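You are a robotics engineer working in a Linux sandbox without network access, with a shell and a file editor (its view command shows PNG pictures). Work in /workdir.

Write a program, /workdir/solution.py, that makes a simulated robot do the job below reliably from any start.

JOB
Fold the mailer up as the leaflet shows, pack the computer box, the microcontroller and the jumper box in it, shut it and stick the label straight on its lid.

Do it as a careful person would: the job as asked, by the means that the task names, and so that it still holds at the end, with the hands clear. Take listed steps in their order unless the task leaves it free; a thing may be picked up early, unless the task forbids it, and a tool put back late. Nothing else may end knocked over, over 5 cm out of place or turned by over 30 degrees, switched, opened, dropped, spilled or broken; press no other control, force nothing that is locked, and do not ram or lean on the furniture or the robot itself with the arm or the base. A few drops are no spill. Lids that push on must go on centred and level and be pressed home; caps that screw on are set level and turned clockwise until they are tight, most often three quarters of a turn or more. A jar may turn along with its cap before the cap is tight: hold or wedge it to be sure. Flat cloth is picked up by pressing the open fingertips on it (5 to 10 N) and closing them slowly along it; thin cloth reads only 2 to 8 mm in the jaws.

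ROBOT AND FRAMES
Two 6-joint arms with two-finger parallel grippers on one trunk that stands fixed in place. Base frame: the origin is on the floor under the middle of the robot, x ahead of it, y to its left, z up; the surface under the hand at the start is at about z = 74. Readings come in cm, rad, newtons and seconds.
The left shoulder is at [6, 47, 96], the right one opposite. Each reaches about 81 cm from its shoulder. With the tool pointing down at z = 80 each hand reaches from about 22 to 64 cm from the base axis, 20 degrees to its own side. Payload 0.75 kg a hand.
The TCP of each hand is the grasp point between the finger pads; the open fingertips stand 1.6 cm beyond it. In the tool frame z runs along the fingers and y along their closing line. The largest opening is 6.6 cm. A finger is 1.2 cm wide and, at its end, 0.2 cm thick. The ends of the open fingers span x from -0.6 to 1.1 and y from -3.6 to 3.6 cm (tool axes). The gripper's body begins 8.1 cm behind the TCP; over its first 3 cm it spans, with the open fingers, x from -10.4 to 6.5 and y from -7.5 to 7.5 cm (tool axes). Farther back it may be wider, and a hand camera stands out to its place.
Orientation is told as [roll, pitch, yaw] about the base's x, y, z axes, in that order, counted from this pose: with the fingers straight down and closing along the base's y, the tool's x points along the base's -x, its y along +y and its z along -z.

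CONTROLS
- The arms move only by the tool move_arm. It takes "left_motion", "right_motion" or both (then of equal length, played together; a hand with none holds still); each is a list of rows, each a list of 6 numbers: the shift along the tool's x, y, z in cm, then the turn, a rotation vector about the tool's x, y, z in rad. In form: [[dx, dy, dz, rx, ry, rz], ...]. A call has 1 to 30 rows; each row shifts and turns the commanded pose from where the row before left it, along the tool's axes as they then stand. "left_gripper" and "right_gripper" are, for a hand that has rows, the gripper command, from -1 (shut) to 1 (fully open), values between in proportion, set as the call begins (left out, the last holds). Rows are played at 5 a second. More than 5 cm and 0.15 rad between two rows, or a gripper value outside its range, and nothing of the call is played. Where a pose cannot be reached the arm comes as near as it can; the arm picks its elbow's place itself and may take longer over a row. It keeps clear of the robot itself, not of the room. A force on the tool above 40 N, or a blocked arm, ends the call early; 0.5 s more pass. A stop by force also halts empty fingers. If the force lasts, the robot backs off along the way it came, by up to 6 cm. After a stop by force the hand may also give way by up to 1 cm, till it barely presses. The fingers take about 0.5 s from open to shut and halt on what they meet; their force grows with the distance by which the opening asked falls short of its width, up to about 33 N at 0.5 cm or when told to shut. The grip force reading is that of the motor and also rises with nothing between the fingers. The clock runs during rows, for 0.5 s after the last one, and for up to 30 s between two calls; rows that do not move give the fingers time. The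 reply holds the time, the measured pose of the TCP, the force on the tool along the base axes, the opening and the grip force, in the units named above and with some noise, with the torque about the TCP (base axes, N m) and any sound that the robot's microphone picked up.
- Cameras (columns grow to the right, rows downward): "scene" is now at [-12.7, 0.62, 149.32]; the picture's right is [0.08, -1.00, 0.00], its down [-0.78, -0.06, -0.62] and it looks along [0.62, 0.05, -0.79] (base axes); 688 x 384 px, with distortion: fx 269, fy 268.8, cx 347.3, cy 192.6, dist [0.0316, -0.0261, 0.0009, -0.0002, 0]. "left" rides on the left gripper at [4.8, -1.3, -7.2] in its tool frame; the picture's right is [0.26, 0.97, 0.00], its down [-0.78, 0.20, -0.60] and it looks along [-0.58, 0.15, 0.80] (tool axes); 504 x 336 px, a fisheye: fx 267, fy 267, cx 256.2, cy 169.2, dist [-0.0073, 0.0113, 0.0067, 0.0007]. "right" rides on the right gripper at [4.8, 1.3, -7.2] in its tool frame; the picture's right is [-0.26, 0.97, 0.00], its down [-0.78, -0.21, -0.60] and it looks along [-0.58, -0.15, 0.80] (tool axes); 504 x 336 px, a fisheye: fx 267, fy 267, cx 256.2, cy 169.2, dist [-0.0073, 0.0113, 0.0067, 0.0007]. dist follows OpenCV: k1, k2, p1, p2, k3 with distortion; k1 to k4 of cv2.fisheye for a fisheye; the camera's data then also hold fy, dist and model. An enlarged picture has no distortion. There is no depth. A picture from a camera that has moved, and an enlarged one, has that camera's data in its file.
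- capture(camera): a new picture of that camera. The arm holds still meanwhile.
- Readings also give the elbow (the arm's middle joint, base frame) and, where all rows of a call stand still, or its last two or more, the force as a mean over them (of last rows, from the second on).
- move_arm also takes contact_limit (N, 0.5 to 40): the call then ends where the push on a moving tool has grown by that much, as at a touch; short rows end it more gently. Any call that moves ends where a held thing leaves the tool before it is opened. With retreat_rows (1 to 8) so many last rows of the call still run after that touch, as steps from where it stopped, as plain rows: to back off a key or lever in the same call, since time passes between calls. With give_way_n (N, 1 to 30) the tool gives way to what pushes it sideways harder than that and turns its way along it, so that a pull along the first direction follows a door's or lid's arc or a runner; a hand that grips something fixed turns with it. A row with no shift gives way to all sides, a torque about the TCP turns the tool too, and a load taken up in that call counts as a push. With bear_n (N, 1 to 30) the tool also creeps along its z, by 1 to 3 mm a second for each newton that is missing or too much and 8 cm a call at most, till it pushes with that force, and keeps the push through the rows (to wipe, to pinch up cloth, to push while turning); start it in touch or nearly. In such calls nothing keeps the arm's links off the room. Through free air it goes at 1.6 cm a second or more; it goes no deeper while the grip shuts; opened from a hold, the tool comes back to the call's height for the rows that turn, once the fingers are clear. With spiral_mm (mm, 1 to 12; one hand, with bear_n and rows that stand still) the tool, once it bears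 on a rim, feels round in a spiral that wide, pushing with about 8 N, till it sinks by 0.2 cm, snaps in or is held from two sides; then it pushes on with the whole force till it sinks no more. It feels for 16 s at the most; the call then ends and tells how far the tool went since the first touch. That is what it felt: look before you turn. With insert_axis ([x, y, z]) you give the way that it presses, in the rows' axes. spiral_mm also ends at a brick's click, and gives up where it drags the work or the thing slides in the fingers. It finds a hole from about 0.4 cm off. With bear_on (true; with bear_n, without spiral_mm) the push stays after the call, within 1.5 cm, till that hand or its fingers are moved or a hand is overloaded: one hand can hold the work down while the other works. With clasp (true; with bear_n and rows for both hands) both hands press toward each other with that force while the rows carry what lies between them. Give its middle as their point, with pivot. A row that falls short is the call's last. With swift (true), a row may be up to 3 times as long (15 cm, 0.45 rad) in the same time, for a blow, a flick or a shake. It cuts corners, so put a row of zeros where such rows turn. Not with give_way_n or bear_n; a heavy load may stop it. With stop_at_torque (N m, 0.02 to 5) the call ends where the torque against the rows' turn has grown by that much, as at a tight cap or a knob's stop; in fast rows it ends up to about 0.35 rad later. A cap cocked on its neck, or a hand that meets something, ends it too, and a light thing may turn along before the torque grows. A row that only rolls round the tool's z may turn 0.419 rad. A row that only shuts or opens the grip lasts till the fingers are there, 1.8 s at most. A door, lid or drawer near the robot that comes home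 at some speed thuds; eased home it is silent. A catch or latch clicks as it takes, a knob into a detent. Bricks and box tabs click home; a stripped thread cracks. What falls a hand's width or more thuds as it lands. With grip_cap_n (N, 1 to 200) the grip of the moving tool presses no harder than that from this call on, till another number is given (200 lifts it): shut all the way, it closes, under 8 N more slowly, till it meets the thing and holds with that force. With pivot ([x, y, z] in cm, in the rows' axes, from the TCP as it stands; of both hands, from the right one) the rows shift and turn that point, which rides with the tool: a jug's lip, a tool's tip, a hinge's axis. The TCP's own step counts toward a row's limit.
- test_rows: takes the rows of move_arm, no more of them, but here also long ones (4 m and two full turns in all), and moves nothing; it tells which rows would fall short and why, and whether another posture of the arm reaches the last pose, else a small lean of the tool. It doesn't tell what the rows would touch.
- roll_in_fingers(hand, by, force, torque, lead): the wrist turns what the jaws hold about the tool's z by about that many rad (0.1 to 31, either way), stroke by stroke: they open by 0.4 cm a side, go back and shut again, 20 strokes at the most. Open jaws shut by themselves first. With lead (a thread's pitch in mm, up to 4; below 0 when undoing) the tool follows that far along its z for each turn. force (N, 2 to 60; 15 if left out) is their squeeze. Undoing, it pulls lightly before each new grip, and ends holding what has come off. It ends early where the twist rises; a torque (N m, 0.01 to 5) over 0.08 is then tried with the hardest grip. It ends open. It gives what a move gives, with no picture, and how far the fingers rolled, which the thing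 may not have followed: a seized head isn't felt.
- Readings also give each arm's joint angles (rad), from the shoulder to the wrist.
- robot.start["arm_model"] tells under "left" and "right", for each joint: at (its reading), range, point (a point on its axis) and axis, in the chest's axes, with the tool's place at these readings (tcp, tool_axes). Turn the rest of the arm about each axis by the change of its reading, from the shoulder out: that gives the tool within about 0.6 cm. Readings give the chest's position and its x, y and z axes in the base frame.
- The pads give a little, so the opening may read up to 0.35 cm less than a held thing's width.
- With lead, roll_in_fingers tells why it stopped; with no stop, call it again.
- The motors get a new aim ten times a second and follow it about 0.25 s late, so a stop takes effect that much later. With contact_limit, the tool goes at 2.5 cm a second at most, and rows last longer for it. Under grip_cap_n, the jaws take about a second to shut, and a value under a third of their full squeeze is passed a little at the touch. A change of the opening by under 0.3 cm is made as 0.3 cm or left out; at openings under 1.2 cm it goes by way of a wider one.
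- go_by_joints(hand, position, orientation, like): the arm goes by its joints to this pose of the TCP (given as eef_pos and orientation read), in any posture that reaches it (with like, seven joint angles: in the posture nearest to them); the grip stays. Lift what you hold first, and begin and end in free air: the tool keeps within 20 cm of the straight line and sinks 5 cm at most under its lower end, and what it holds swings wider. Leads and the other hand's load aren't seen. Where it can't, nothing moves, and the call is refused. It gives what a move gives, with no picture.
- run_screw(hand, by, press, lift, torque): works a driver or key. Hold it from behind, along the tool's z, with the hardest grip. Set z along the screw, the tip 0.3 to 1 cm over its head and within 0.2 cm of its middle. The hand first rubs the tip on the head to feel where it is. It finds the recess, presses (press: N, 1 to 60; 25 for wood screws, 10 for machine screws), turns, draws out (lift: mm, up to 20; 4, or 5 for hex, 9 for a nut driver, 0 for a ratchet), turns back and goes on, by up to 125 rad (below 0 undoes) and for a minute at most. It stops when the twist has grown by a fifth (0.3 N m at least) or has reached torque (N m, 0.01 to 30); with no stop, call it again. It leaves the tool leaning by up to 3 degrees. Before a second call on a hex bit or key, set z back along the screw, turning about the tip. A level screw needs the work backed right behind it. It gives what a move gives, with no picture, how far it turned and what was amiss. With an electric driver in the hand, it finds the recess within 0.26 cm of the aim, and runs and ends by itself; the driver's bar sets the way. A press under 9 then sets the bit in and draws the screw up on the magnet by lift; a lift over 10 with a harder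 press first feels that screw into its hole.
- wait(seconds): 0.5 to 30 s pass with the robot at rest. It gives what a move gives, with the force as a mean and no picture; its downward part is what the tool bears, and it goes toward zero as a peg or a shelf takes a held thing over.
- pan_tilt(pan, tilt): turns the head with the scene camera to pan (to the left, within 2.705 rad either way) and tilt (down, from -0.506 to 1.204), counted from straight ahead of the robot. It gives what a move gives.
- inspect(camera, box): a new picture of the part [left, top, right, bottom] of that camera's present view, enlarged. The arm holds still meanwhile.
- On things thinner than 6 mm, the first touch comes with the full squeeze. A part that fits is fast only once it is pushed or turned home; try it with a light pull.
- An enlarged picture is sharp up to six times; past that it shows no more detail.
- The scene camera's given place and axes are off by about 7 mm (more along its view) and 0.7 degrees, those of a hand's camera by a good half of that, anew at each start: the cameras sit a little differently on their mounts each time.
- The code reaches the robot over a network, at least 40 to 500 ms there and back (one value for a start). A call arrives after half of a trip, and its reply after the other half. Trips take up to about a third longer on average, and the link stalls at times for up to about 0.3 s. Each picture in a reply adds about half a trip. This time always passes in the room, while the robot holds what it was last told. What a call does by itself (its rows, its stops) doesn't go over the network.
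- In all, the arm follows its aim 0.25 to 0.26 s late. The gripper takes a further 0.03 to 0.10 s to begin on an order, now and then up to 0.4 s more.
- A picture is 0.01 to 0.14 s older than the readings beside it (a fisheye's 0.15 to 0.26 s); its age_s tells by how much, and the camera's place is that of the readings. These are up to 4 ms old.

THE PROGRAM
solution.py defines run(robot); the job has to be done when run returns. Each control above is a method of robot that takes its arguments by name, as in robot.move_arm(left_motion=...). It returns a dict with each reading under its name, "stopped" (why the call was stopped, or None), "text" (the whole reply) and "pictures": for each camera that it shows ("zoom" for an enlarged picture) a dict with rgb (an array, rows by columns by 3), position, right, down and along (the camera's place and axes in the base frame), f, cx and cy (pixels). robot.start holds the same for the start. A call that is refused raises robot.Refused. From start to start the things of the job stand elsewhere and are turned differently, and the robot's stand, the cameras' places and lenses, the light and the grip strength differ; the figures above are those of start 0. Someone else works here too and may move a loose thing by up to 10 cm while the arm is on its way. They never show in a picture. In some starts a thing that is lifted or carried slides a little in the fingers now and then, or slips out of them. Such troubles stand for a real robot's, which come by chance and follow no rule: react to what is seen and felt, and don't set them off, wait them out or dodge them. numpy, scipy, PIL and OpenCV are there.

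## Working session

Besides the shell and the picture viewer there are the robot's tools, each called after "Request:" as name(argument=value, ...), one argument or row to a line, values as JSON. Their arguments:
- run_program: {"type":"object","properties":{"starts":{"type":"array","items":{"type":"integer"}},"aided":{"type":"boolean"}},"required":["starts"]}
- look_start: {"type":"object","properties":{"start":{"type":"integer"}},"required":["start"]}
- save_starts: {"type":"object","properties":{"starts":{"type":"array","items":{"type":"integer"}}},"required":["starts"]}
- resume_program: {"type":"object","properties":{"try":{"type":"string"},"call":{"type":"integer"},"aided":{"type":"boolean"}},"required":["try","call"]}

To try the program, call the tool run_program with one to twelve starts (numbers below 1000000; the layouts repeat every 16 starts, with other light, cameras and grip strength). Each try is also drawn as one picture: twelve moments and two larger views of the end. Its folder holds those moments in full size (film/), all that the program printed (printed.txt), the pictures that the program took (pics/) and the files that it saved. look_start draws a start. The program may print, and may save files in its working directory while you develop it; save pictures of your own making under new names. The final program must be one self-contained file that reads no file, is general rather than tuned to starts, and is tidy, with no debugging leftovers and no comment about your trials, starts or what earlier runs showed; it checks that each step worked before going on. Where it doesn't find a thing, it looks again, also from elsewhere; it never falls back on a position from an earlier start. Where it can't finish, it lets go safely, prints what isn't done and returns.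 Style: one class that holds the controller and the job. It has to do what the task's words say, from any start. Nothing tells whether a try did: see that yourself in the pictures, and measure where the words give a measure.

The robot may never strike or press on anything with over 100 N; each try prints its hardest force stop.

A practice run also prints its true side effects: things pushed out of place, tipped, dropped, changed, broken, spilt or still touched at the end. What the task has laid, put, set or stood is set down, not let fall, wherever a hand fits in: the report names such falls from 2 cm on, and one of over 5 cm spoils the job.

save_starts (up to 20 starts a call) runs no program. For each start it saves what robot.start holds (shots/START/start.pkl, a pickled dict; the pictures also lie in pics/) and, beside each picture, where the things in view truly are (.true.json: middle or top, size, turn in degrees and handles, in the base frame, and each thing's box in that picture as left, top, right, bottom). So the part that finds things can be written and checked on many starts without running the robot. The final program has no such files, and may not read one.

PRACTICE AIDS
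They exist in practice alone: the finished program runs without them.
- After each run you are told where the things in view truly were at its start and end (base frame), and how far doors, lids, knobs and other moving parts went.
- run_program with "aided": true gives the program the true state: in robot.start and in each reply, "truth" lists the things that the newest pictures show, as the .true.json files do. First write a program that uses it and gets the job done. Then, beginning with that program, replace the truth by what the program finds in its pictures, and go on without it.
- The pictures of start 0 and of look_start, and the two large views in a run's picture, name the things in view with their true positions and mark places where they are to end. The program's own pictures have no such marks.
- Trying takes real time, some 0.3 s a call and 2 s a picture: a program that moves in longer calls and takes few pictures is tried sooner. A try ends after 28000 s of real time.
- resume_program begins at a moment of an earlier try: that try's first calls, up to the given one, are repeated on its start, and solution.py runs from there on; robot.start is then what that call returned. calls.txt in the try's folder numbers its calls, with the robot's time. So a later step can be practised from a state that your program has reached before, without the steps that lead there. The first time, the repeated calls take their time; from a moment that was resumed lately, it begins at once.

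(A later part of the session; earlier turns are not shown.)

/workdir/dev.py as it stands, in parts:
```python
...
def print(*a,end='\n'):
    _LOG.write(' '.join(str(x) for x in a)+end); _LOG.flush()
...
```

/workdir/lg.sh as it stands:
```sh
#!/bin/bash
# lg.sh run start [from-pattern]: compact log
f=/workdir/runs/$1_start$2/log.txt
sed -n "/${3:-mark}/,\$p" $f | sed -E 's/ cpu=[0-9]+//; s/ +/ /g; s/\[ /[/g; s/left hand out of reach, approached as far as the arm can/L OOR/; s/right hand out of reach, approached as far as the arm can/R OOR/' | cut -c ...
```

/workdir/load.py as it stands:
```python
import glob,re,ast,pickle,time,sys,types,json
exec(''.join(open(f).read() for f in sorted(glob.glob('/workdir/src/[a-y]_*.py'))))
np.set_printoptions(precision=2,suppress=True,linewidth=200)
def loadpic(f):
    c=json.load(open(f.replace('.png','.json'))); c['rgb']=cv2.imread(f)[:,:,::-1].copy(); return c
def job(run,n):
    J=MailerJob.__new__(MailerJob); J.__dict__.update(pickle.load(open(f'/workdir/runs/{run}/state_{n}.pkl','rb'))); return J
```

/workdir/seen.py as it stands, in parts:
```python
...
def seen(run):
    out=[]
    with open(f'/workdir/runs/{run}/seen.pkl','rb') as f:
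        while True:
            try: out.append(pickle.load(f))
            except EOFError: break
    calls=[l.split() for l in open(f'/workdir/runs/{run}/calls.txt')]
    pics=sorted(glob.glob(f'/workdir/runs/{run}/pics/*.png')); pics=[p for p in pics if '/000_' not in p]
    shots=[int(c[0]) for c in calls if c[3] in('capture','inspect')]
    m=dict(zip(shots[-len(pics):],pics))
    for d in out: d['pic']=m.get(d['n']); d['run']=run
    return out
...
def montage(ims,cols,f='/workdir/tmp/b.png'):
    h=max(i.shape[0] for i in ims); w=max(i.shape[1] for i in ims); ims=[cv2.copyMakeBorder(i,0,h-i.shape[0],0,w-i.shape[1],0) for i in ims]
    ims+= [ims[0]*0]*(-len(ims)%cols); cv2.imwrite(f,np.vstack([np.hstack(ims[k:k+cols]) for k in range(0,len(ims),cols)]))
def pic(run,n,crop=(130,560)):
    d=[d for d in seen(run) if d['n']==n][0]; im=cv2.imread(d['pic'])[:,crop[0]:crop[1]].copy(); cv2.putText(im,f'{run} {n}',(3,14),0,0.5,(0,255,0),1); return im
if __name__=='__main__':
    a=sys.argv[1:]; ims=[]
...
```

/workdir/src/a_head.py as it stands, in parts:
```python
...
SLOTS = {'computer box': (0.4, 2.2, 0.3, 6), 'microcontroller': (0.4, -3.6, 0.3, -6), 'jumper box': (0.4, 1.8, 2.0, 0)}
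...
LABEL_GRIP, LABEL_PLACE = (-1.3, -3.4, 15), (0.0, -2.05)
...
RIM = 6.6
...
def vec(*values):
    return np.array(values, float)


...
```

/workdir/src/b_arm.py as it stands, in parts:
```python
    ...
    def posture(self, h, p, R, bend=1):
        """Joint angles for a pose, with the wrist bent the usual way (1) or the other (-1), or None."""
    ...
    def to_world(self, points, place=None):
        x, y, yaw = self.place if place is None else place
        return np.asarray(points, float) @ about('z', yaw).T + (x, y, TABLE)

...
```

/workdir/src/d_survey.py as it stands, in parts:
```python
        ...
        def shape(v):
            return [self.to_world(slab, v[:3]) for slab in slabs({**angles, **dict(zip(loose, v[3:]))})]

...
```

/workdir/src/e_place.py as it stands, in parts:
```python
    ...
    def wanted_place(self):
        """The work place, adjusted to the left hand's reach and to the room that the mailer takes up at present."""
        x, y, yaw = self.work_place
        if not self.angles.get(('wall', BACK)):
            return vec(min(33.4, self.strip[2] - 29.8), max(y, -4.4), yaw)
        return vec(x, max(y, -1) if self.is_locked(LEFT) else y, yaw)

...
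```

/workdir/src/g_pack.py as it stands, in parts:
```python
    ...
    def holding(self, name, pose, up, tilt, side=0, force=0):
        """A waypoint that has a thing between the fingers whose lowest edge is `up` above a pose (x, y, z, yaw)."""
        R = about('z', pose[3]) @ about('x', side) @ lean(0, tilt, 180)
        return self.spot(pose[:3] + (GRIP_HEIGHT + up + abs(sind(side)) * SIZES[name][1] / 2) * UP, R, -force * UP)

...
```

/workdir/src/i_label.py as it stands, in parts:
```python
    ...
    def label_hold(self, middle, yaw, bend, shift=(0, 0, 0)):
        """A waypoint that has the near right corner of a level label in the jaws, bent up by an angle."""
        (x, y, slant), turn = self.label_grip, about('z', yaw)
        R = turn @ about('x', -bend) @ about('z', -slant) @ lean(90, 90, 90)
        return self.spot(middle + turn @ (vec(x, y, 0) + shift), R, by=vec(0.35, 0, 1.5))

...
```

```bash
cd /workdir; sed -n 447,470p runs/077_start2/calls.txt | tr '\n' ';'; ./lg.sh 077 2 "mark 432" | head -12; python3 - <<'E'
from seen import *
import glob
run='077_start2'
calls=[l.split() for l in open(f'runs/{run}/calls.txt')]
pics=[p for p in sorted(glob.glob(f'runs/{run}/pics/*.png')) if '/000_' not in p]
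shots=[int(c[0]) for c in calls if c[3] in('capture','inspect')]
m=dict(zip(shots[-len(pics):],pics))
ns=[n for n in m if 438<=n<=530]; print(ns)
ims=[]
for n in [n for n in ns if n in (439,447,460,467,468,481)]:
    im=cv2.imread(m[n]); cv2.putText(im,str(n),(3,14),0,0.5,(0,255,0),1); ims.append(im)
montage(ims,2)
E
```

```text
447 903.3 s inspect;448 909.3 s move_arm;449 910.1 s move_arm;450 912.3 s move_arm;451 913.7 s move_arm;452 916.8 s move_arm;453 918.6 s move_arm;454 919.8 s move_arm;455 921.7 s move_arm;456 922.7 s move_arm;457 924.5 s move_arm;458 945.0 s wait;459 946.8 s move_arm;460 946.9 s inspect;461 950.3 s move_arm;462 951.3 s move_arm;463 952.8 s move_arm;464 953.8 s move_arm;465 956.4 s move_arm;466 957.4 s move_arm;467 957.5 s inspect;468 957.8 s inspect;469 958.2 s inspect;470 962.1 s move_arm;== mark 432 shut () t=878.9
 [433] locate [34. 10. -5.8] err [-0. 0.4 0.2] share 0.84 
 [439] locate [34. 10.1 -5.8] err [-0. 0.5 0.2] share 0.85 winR:90/99
 [439-446] crease_tuck M [34.1, 9.6] -6.0 {'tuck flap': 51}
 NOTE 455 shut_lid:1409<shut:1616 ['stopped in row 5 (left hand): the held thing left the tool; the commanded pose is now the measured one']
 [447-459] shut_lid M [34.0, 9.5] -6.0 {'Lwall top': 86, 'front': 89, 'back': 90, 'lid': 83, 'tuck flap': 95}
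 [467] locate [46.5 21.8 1.2] err [14.8 47.3 0.2] share 0.00 lid:92/83 tuck:90/96 topR:90/81 winR:90/99
 BAD place
 [468] locate [35.5 -25.2 28.5] err [3.8 0.3 27.5] share 0.44 lid:24/83 tuck:20/96 topR:90/81 innR:90/98 winR:90/99
 BAD place
 BAD angle lid
 BAD angle tuck
[439, 447, 460, 467, 468, 469, 481, 482, 483, 495, 496, 501, 512, 517, 529]
```

View /workdir/tmp/b.png

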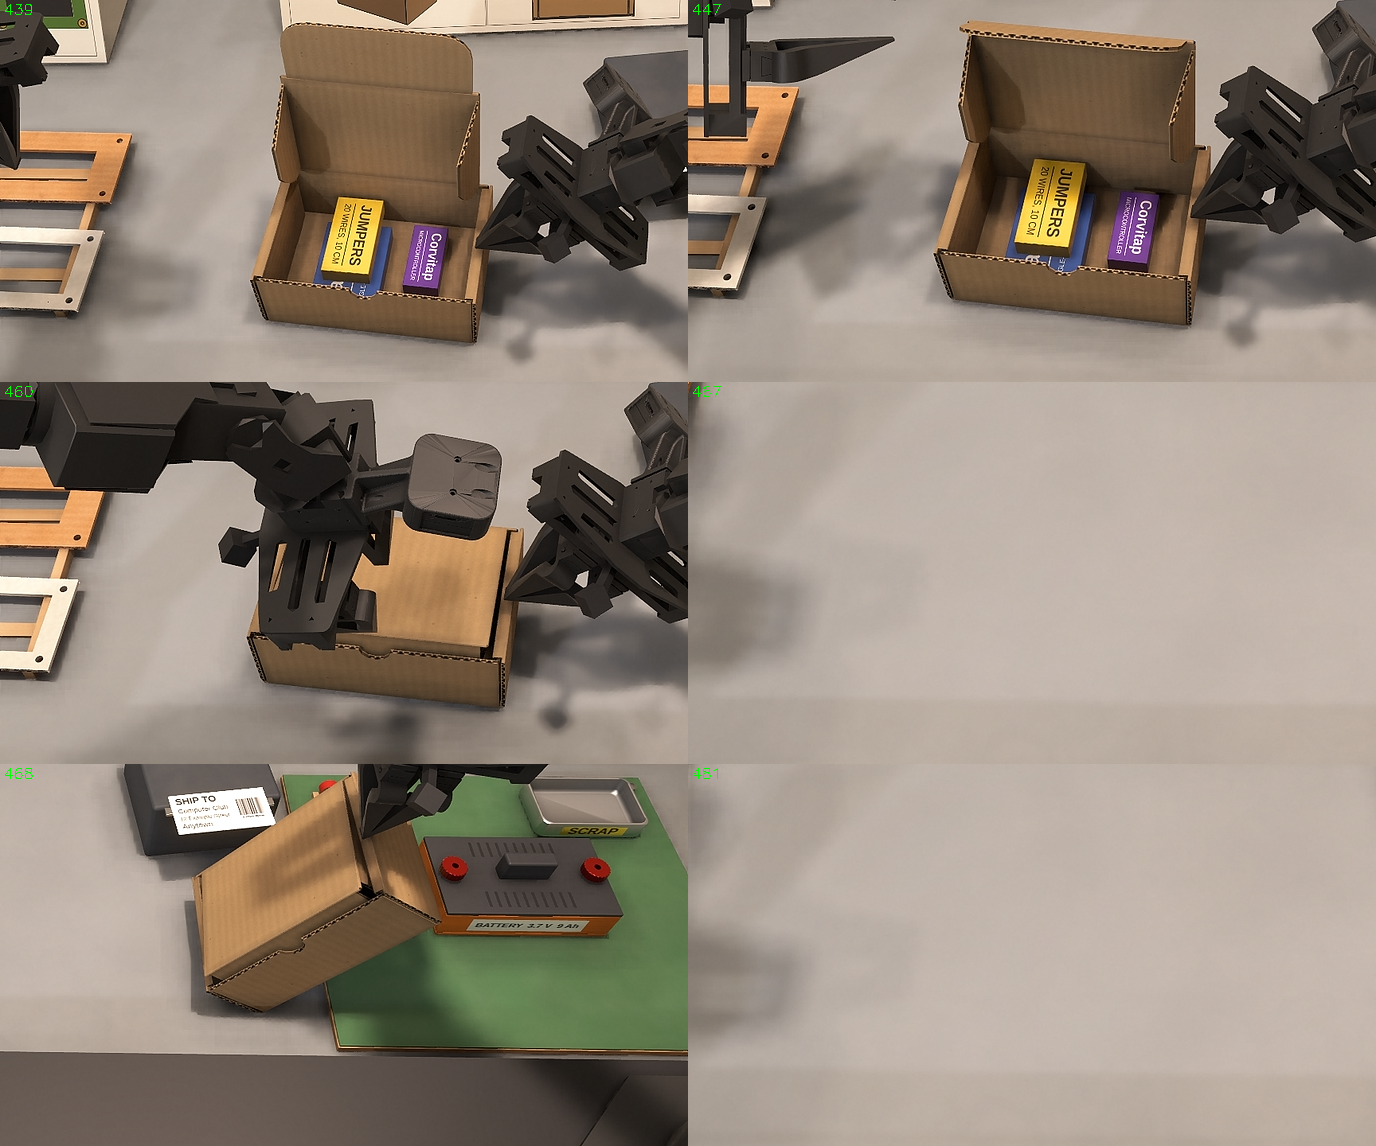

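```bash
cd /workdir; cat > pp.py <<'E'
from seen import *
def shots(run):
    calls=[l.split() for l in open(f'runs/{run}/calls.txt')]
    pics=[p for p in sorted(glob.glob(f'runs/{run}/pics/*.png')) if '/000_' not in p]
    sh=[int(c[0]) for c in calls if c[3] in('capture','inspect')]
    return dict(zip(sh[-len(pics):],pics))
if __name__=='__main__':
    ims=[]; cols=3; crop=(100,590)
    for x in sys.argv[1:]:
        if x.startswith('c'): cols=int(x[1:]); continue
        if x=='full': crop=(0,999); continue
        if 'start' in x: run=x; m=shots(run); continue
        lo,_,hi=x.partition('-')
        for n in ([n for n in m if int(lo)<=n<=int(hi)] if hi else [min(m,key=lambda n:abs(n-int(lo)))]):
            im=cv2.imread(m[n]); im=im[:,crop[0]:crop[1]].copy() if im.shape[1]>600 else im
            cv2.putText(im,f'{run} {n}',(3,14),0,0.5,(0,255,0),1); ims.append(im)
    montage(ims,cols)
E
sed -n 213,238p runs/077_start10/calls.txt | tr '\n' ';'; echo; sed -n 260,275p runs/077_start15/calls.txt | tr '\n' ';'; python3 pp.py 077_start10 213 232 077_start13 334 077_start15 261 268 331
```

```text
213 433.8 s inspect;214 439.1 s move_arm;215 440.0 s move_arm;216 441.2 s move_arm;217 442.7 s move_arm;218 444.2 s move_arm;219 445.3 s move_arm;220 446.4 s move_arm;221 447.5 s move_arm;222 448.7 s move_arm;223 450.2 s move_arm;224 451.7 s move_arm;225 452.7 s move_arm;226 453.8 s move_arm;227 454.9 s move_arm;228 456.1 s move_arm;229 457.6 s move_arm;230 459.1 s move_arm;231 460.2 s move_arm;232 460.4 s inspect;233 461.9 s move_arm;234 463.1 s move_arm;235 464.6 s move_arm;236 466.1 s move_arm;237 467.3 s move_arm;238 470.7 s move_arm;
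260 591.5 s move_arm;261 591.9 s inspect;262 597.6 s move_arm;263 598.0 s inspect;264 599.9 s move_arm;265 601.4 s move_arm;266 602.9 s move_arm;267 606.5 s move_arm;268 608.1 s move_arm;269 609.9 s move_arm;270 610.3 s inspect;271 614.4 s move_arm;272 616.3 s move_arm;273 619.0 s move_arm;274 620.9 s move_arm;275 622.5 s move_arm;
```

View /workdir/tmp/b.png

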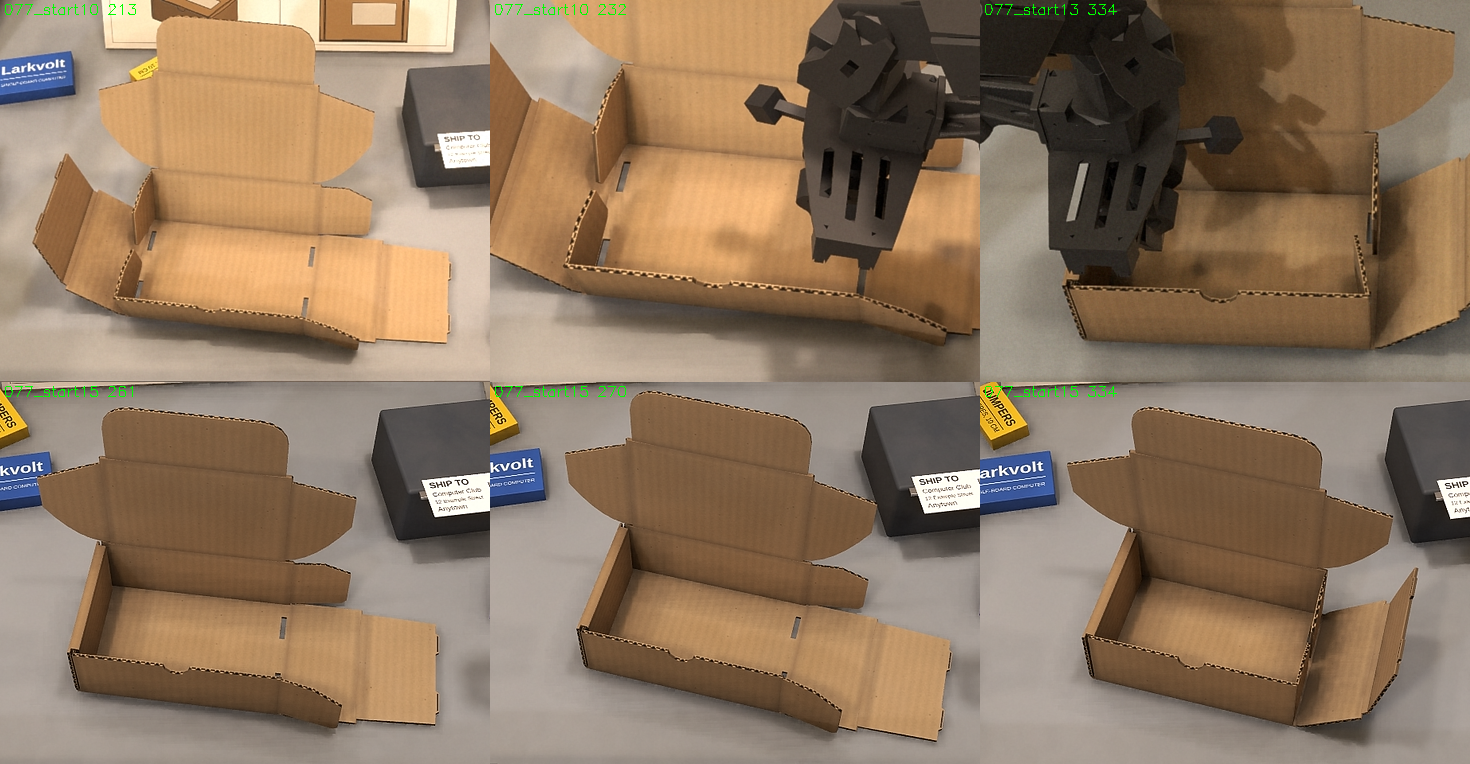

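```bash
cd /workdir; cat t24.py; cat fake.py; cat ed.py; python3 - <<'E'
from load import *
J=job('077_start7',538); print(J.chain[1]['range'].round(2).tolist()); print(J.offset)
E
```

```text
# dry run of the whole job with ideal arms and perfect sight
from fake import *
from t8 import setup
from multiprocessing import Pool
class Dry(Fake):
    robot=types.SimpleNamespace(Refused=KeyError)
    def calibrate(s): pass
    def find(s,name): s.things[name]=s.true[name]; return s.true[name]
    def find_strip(s): pass
    def locate(s,d=None): pass
    def hand_view(s,h): return None
    def fit_thing(s,cam,name,pose): return pose
    def is_packed(s,n): return n in s.inside
    def see_held_label(s): return True
    def label_is_on(s): return True
    def carry(s,name,target,side=0,height=8):
        s.held=SIZES[name][1]-0.1; super().carry(name,target,side,height); s.held=0.3; s.true[name]=target
        if height==8: s.inside.add(name)
    def persist(s,step,*a):
        try: step(*a)
        except Setback as e: s.notes.append(f'SETBACK {step.__name__} {a} {e}')
def one(i):
    c=Dry(); T=setup(c,i); c.true=dict(c.things); c.angles={}; c.inside=set(); c.table={}; c.lim=0
    m=T['mailer']; c.place=vec(*m['centre'][:2],(m['yaw']+270)%360-180); L=c.things['label']; c.strip=(L[1]-8,L[1]+51,L[0]+22)
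    t=time.time(); c.run(); return f'{i}: calls {c.n} rows {c.rows} {time.time()-t:.0f}s\n   '+'\n   '.join(dict.fromkeys(n for n in c.notes if 'SETBACK' in n or 'reach' in n or 'jump' in n or min([float(v) for v in re.findall(r", (-?\d+\.\d)\)",n)])<-0.75))
if __name__=='__main__':
    with Pool(2) as p: print(*p.map(one,map(int,sys.argv[1:])),sep='\n')
# offline dry run: ideal arms, reports tight spots
from load import *
class Fake(MailerJob):
    lim=0.8; card=False; quiet=False
    def __init__(s,run='062_start3',n=294):
        s.__dict__.update(pickle.load(open(f'/workdir/runs/{run}/state_{n}.pkl','rb'))); s.w={1:0,-1:0}; s.strip=(-99,99,75); s.label_grip=vec(*LABEL_GRIP); s.n=0; s.rows=0; s.notes=[]; s.held=0.3
        s.reading['stopped']=None
    def joints(s,h): return s.goal[h][0]
    def width(s,h): return s.w[h]
    def force(s,h): return -s.goal[h][1]
    def anchor(s,h): pass
    def call(s,control,**k): s.n+=1; return {}
    def where(s):
        f=sys._getframe(); out=[]
        while f:
            if f.f_code.co_name not in('where','call','move','run_paths','swing','run','<module>','lean_on','glide') and f.f_locals.get('self') is s: out.append(f'{f.f_code.co_name}:{f.f_lineno}')
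            f=f.f_back
        return '<'.join(out[:2])
    def run_paths(s,paths,grip=None,carrying=False,**o):
        w=s.where()
        for h,g in (grip or {}).items(): s.w[h]=g or (s.held if 'grip_cap_n' in o else 0)
        if w.startswith('roll_side') and o.get('grip_cap_n')==200: s.clicks+=2
        for h,path in paths.items():
            s.n+=1+len(path)//31; s.rows+=len(path); card=s.card or w.startswith('travel')
            sol=s.solids(h); N=['deck','table']+list(s.things)+['mat','cells','case','frames']+list(map(str,PANELS))+['hand']*12; P=s.hand_points(s.w[h]); G=[]
            Q=np.array([s.goal[h][0]]+[q for q,_ in path]); jump=np.abs(np.diff(Q,axis=0)).max()
            for q,push in path[::2]+path[-1:]:
                g=s.gaps(h,q,P,sol); p,R,_,_=s.forward(h,q); p2,R2=s.order(h,q,push); qq=s.inverse(h,p2,R2,q)
                if qq is None: s.notes.append(f'{w} h{h} command out of reach')
                else: g[0]=s.gaps(h,qq,P,[c[:1] for c in sol])[0]-1.2
                g[1]+=1.6
                if not w.startswith('travel'): g[6+len(s.things):6+len(s.things)+len(PANELS)]=s.gaps(h,q,P[P[:,2]<-5],sol)[6+len(s.things):6+len(s.things)+len(PANELS)] if s.card else 9
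                G.append(g)
            g=np.min(G,0); bad=[(N[i],round(float(g[i]),1)) for i in np.argsort(g)[:3] if g[i]<s.lim and not(N[i] in ITEMS and g[i]>-1.0 and ('carry' in w or 'pin' in w))]
            if bad or jump>0.35: s.notes.append(f'{w} h{h} {bad}'+(f' jump {jump:.2f}' if jump>0.35 else ''))
            s.goal[h]=path[-1]
        return True
    def jump(s,h,p,R,bend=1): s.goal[h]=s.posture(h,p,R,bend),np.zeros(3)
    def report(s,tag=''):
        print(f'-- {tag} calls {s.n} rows {s.rows}',*dict.fromkeys(s.notes),sep='\n   '); s.notes=[]
def sub(f,a,b):
    s=open(f).read(); assert s.count(a)==1,(f,a[:60],s.count(a)); open(f,'w').write(s.replace(a,b))
def between(f,a,b,new):
    s=open(f).read(); i=s.index(a); j=s.index(b,i) if b else len(s); open(f,'w').write(s[:i]+new+s[j:])
[[-3.05, 3.05], [-1.82, 1.22], [0.03, 3.11], [-3.05, 3.05], [-1.83, 2.2], [-3.05, 3.05]]
{1: array([ 0.01,  0.  , -0.  , -0.04,  0.02,  0.09]), -1: array([-0.  , -0.  , -0.  ,  0.03,  0.  ,  0.03])}
```

```bash
cd /workdir; export OMP_NUM_THREADS=1; python3 - <<'E'
from load import *
J=job('077_start7',538); print(J.place)
for grip in [(-1.3,-3.4,15),(-1.14,-2.62,16.2),(-1.3,-3.4,20),(-1.3,-3.4,10)]:
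  J.label_grip=vec(*grip)
  for place in [J.place,(33.4,-1,-6),(34.2,12.5,-6),(33.4,8.7,-1),(36,8.7,-6),(33.4,4,-6)]:
    out=[]
    for sh in [(0,1.1,9),(0,1.2,5.6),(0,.15,.9),(-1,-3,1.9),(-1,-8,8)]:
        w=J.label_hold(J.to_world((*LABEL_PLACE,RIM-.15),place),place[2],30,sh); q=J.posture(-1,*w[:2]); out.append(None if q is None else q[2:].round(1))
    print(grip,np.round(place,1),*out)
J=job('077_start12',67); print(J.offset, J.wanted_place())
E
./lg.sh 077 12 "mark 67" | head -30
```

```text
[33.19  9.03 -6.41]
(-1.3, -3.4, 15) [33.2  9.  -6.4] [ 1.9  2.9  0.3 -1.5] [ 1.9  3.   0.4 -1.6] [ 2.   3.   0.5 -1.6] [ 2.1  3.   0.6 -1.6] [ 2.3  2.8  0.5 -1.5]
(-1.3, -3.4, 15) [33.4 -1.  -6. ] [ 2.3  2.6  0.5 -1.4] [ 2.3  2.7  0.6 -1.5] [ 2.3  2.8  0.7 -1.6] [ 2.4  2.8  0.8 -1.6] [ 2.6  2.5  0.6 -1.4]
(-1.3, -3.4, 15) [34.2 12.5 -6. ] [ 1.8  2.8  0.2 -1.5] [ 1.8  2.9  0.3 -1.6] [ 1.8  3.   0.4 -1.6] [ 2.   3.   0.5 -1.6] [ 2.1  2.8  0.4 -1.5]
(-1.3, -3.4, 15) [33.4  8.7 -1. ] [ 1.9  2.5  0.3 -1.2] [ 1.9  2.6  0.4 -1.3] [ 2.   2.7  0.5 -1.5] [ 2.1  2.7  0.6 -1.5] [ 2.3  2.5  0.5 -1.3]
(-1.3, -3.4, 15) [36.   8.7 -6. ] [ 1.9  2.6  0.3 -1.3] [ 1.9  2.8  0.4 -1.4] [ 1.9  2.8  0.5 -1.5] [ 2.1  2.8  0.5 -1.5] [ 2.2  2.7  0.5 -1.4]
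(-1.3, -3.4, 15) [33.4  4.  -6. ] [ 2.1  2.8  0.4 -1.4] [ 2.1  2.8  0.5 -1.5] [ 2.1  2.9  0.6 -1.6] [ 2.3  2.9  0.7 -1.6] [ 2.4  2.7  0.6 -1.4]
(-1.14, -2.62, 16.2) [33.2  9.  -6.4] [ 1.9  3.   0.3 -1.6] None None None [ 2.3  2.9  0.5 -1.6]
(-1.14, -2.62, 16.2) [33.4 -1.  -6. ] [ 2.2  2.7  0.4 -1.4] [ 2.2  2.8  0.5 -1.5] [ 2.3  2.8  0.7 -1.6] [ 2.4  2.8  0.8 -1.6] [ 2.5  2.6  0.6 -1.4]
(-1.14, -2.62, 16.2) [34.2 12.5 -6. ] [ 1.7  3.   0.2 -1.6] [ 1.7  3.   0.3 -1.6] None None [ 2.1  2.9  0.4 -1.6]
(-1.14, -2.62, 16.2) [33.4  8.7 -1. ] [ 1.9  2.5  0.3 -1.3] [ 1.9  2.7  0.4 -1.4] [ 1.9  2.8  0.5 -1.5] [ 2.1  2.8  0.6 -1.5] [ 2.2  2.6  0.5 -1.4]
(-1.14, -2.62, 16.2) [36.   8.7 -6. ] [ 1.9  2.7  0.3 -1.4] [ 1.9  2.8  0.3 -1.5] [ 1.9  2.9  0.5 -1.6] [ 2.   2.9  0.5 -1.6] [ 2.2  2.7  0.5 -1.5]
(-1.14, -2.62, 16.2) [33.4  4.  -6. ] [ 2.1  2.8  0.4 -1.5] [ 2.1  2.9  0.5 -1.6] [ 2.1  2.9  0.6 -1.6] [ 2.2  2.9  0.6 -1.6] [ 2.4  2.7  0.5 -1.5]
(-1.3, -3.4, 20) [33.2  9.  -6.4] [ 1.9 -2.9  0.3 -1.9] [ 1.9 -3.   0.4 -1.9] None None None
(-1.3, -3.4, 20) [33.4 -1.  -6. ] [ 2.3  3.   0.5 -1.6] [ 2.3  3.   0.6 -1.7] [ 2.3  3.   0.7 -1.7] [ 2.4  3.   0.8 -1.7] [ 2.6  2.8  0.6 -1.6]
(-1.3, -3.4, 20) [34.2 12.5 -6. ] [ 1.8 -2.9  0.2 -2. ] [ 1.8 -2.9  0.3 -1.9] None None None
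(-1.3, -3.4, 20) [33.4  8.7 -1. ] [ 1.9  2.9  0.3 -1.6] [ 1.9  2.9  0.4 -1.6] [ 2.   3.   0.5 -1.7] [ 2.1  3.   0.6 -1.7] [ 2.3  2.8  0.5 -1.5]
(-1.3, -3.4, 20) [36.   8.7 -6. ] None None None None [ 2.3  3.   0.5 -1.6]
(-1.3, -3.4, 20) [33.4  4.  -6. ] None None None None [ 2.5  3.   0.6 -1.7]
(-1.3, -3.4, 10) [33.2  9.  -6.4] [ 1.9  2.5  0.3 -1.1] [ 1.9  2.6  0.4 -1.3] [ 1.9  2.7  0.5 -1.4] [ 2.1  2.7  0.6 -1.4] [ 2.3  2.5  0.5 -1.3]
(-1.3, -3.4, 10) [33.4 -1.  -6. ] [ 2.2  2.3  0.5 -1.1] [ 2.2  2.5  0.6 -1.3] [ 2.3  2.6  0.7 -1.4] [ 2.4  2.5  0.8 -1.5] [ 2.5  2.3  0.7 -1.2]
(-1.3, -3.4, 10) [34.2 12.5 -6. ] [ 1.8  2.3  0.2 -1. ] [ 1.8  2.5  0.3 -1.2] [ 1.8  2.7  0.4 -1.3] [ 1.9  2.7  0.5 -1.4] [ 2.1  2.5  0.4 -1.2]
(-1.3, -3.4, 10) [33.4  8.7 -1. ] [ 1.9  2.1  0.4 -0.9] [ 1.9  2.3  0.4 -1.1] [ 1.9  2.4  0.5 -1.2] [ 2.1  2.5  0.6 -1.3] [ 2.2  2.2  0.6 -1.1]
(-1.3, -3.4, 10) [36.   8.7 -6. ] [ 1.9  2.2  0.3 -0.9] [ 1.9  2.4  0.4 -1.1] [ 1.9  2.6  0.5 -1.3] [ 2.   2.6  0.5 -1.3] [ 2.2  2.4  0.5 -1.2]
(-1.3, -3.4, 10) [33.4  4.  -6. ] [ 2.1  2.4  0.4 -1.1] [ 2.1  2.5  0.5 -1.3] [ 2.1  2.6  0.6 -1.4] [ 2.2  2.6  0.7 -1.4] [ 2.4  2.4  0.6 -1.2]
{1: array([ 0.  ,  0.01,  0.01, -0.02, -0.03, -0.08]), -1: array([-0.03,  0.  , -0.  ,  0.08,  0.  , -0.05])} [33.4 -4.4 -6. ]
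== mark 67 stand_wall (1,) t=92.1
 [68] locate [30.4 -12.1 1.9] err [0.4 0.2 -0.1] share 0.69 
 [68-76] slide_mailer 
 [79] locate [33.3 -5.9 -4.5] err [0.5 0.2 -0.5] share 0.75 
 [79-91] lift_ear 1 -> -0.18
 [94] locate [33.5 -5.8 -4.5] err [0.5 0.2 -0.5] share 0.70 
 [94-102] slide_mailer 
 [106] locate [33.7 -5.1 -5.8] err [0.5 0.2 -0.8] share 0.71 
 [106-119] lift_ear -1 -> -0.05
 [123] locate [34. -4.9 -5.8] err [0.6 0.2 -0.8] share 0.77 
setback: the left hand cannot reach [45.2 5.3 74.6]
 at move:317 < move:1686 < raise_wall:1112 < _f:1781
 setback M [33.6, -4.7] -5.0 {'Lback ear': 16}
 [139] locate [34.2 -4.5 -6.1] err [0.5 0.2 -1.1] share 0.77 
setback: the left hand cannot reach [45.4 5. 74.6]
 at move:317 < move:1686 < raise_wall:1112 < _f:1781
 setback M [33.7, -4.6] -6.0 {}
Not done: standing the back wall up; standing the front wall up; folding the ears in on the left; raising the side on the left; locking the side on the left; folding the ears in on the right; raising 
== mark 153 end t=238.4
```

```bash
cd /workdir; export OMP_NUM_THREADS=1; python3 - <<'E'
from load import *
J=job('077_start13',390); print(J.place,J.things,J.offset)
name='microcontroller'; x,y,z,side=SLOTS[name]; target=vec(*J.to_world((x,y,z)),J.place[2]); src=J.things[name]
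for h in (1,-1):
  for tilt in (16,27):
    f=lambda w: (lambda q: None if q is None else q.round(2))(J.posture(h,*w[:2]))
    print(h,tilt,'put',[f(J.holding(name,target,up,tilt,side)) for up in (0,7)])
    for flip in (0,180): print('    take',flip,[f(J.holding(name,src+(0,0,0,flip),up,tilt,0)) for up in (0,7)])
for yy in (-1,4,8,12.5):
  for yaw in (-8,-6,-2,2):
    print(yy,yaw,[ (lambda q: None if q is None else round(q[5],2))(J.posture(h,*J.holding(name,vec(34.5,yy-3.6,74.3,yaw),0,16,side)[:2])) for h in (1,-1)],end=' | ')
  print()
E
```

```text
[35.27  9.97 -2.6 ] {'jumper box': array([ 61.03,  31.43,  74.  , -67.69]), 'label': array([ 48.79, -16.95,  81.5 , -90.31]), 'feeder': array([ 54.79, -16.98,  74.  ,  -0.31]), 'microcontroller': array([ 42.  , -15.5 ,  74.  , -98.07])} {1: array([ 0.01,  0.  , -0.01, -0.03, -0.01,  0.01]), -1: array([-0.01,  0.  , -0.01,  0.02,  0.  ,  0.04])}
1 16 put [array([ 1.02,  0.65,  1.67, -0.31,  0.59, -1.91]), array([ 1.02,  0.51,  1.65, -0.25,  0.75, -1.99])]
    take 0 [None, None]
    take 180 [None, None]
1 27 put [array([ 1.1 ,  0.65,  1.76, -0.76,  0.53, -1.44]), array([ 1.1 ,  0.49,  1.75, -0.6 ,  0.66, -1.63])]
    take 0 [None, None]
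    take 180 [None, None]
-1 16 put [None, None]
    take 0 [array([ 0.8 ,  0.88,  1.23, -0.17,  1.27, -0.56]), array([ 0.8 ,  0.76,  1.2 , -0.17,  1.41, -0.59])]
    take 180 [array([0.63, 0.63, 1.74, 0.36, 0.6 , 2.06]), array([0.63, 0.48, 1.72, 0.29, 0.77, 2.14])]
-1 27 put [None, array([ 1.23,  1.09,  0.6 , -0.49,  1.42, -1.82])]
    take 0 [array([ 0.84,  1.02,  0.99, -0.26,  1.53, -0.53]), array([ 0.84,  0.9 ,  0.98, -0.26,  1.66, -0.56])]
    take 180 [array([0.56, 0.61, 1.86, 0.82, 0.5 , 1.57]), array([0.56, 0.44, 1.85, 0.63, 0.63, 1.79])]
-1 -8 [np.float64(-1.99), np.float64(-1.72)] | -1 -6 [np.float64(-1.95), np.float64(-1.75)] | -1 -2 [np.float64(-1.87), np.float64(-1.8)] | -1 2 [np.float64(-1.79), np.float64(-1.86)] | 
4 -8 [np.float64(-1.99), np.float64(-1.74)] | 4 -6 [np.float64(-1.95), np.float64(-1.77)] | 4 -2 [np.float64(-1.86), np.float64(-1.83)] | 4 2 [np.float64(-1.78), np.float64(-1.89)] | 
8 -8 [np.float64(-2.0), np.float64(-1.77)] | 8 -6 [np.float64(-1.95), np.float64(-1.8)] | 8 -2 [np.float64(-1.86), np.float64(-1.86)] | 8 2 [np.float64(-1.78), np.float64(-1.92)] | 
12.5 -8 [np.float64(-2.02), None] | 12.5 -6 [np.float64(-1.97), None] | 12.5 -2 [np.float64(-1.87), None] | 12.5 2 [np.float64(-1.78), None] | 
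```

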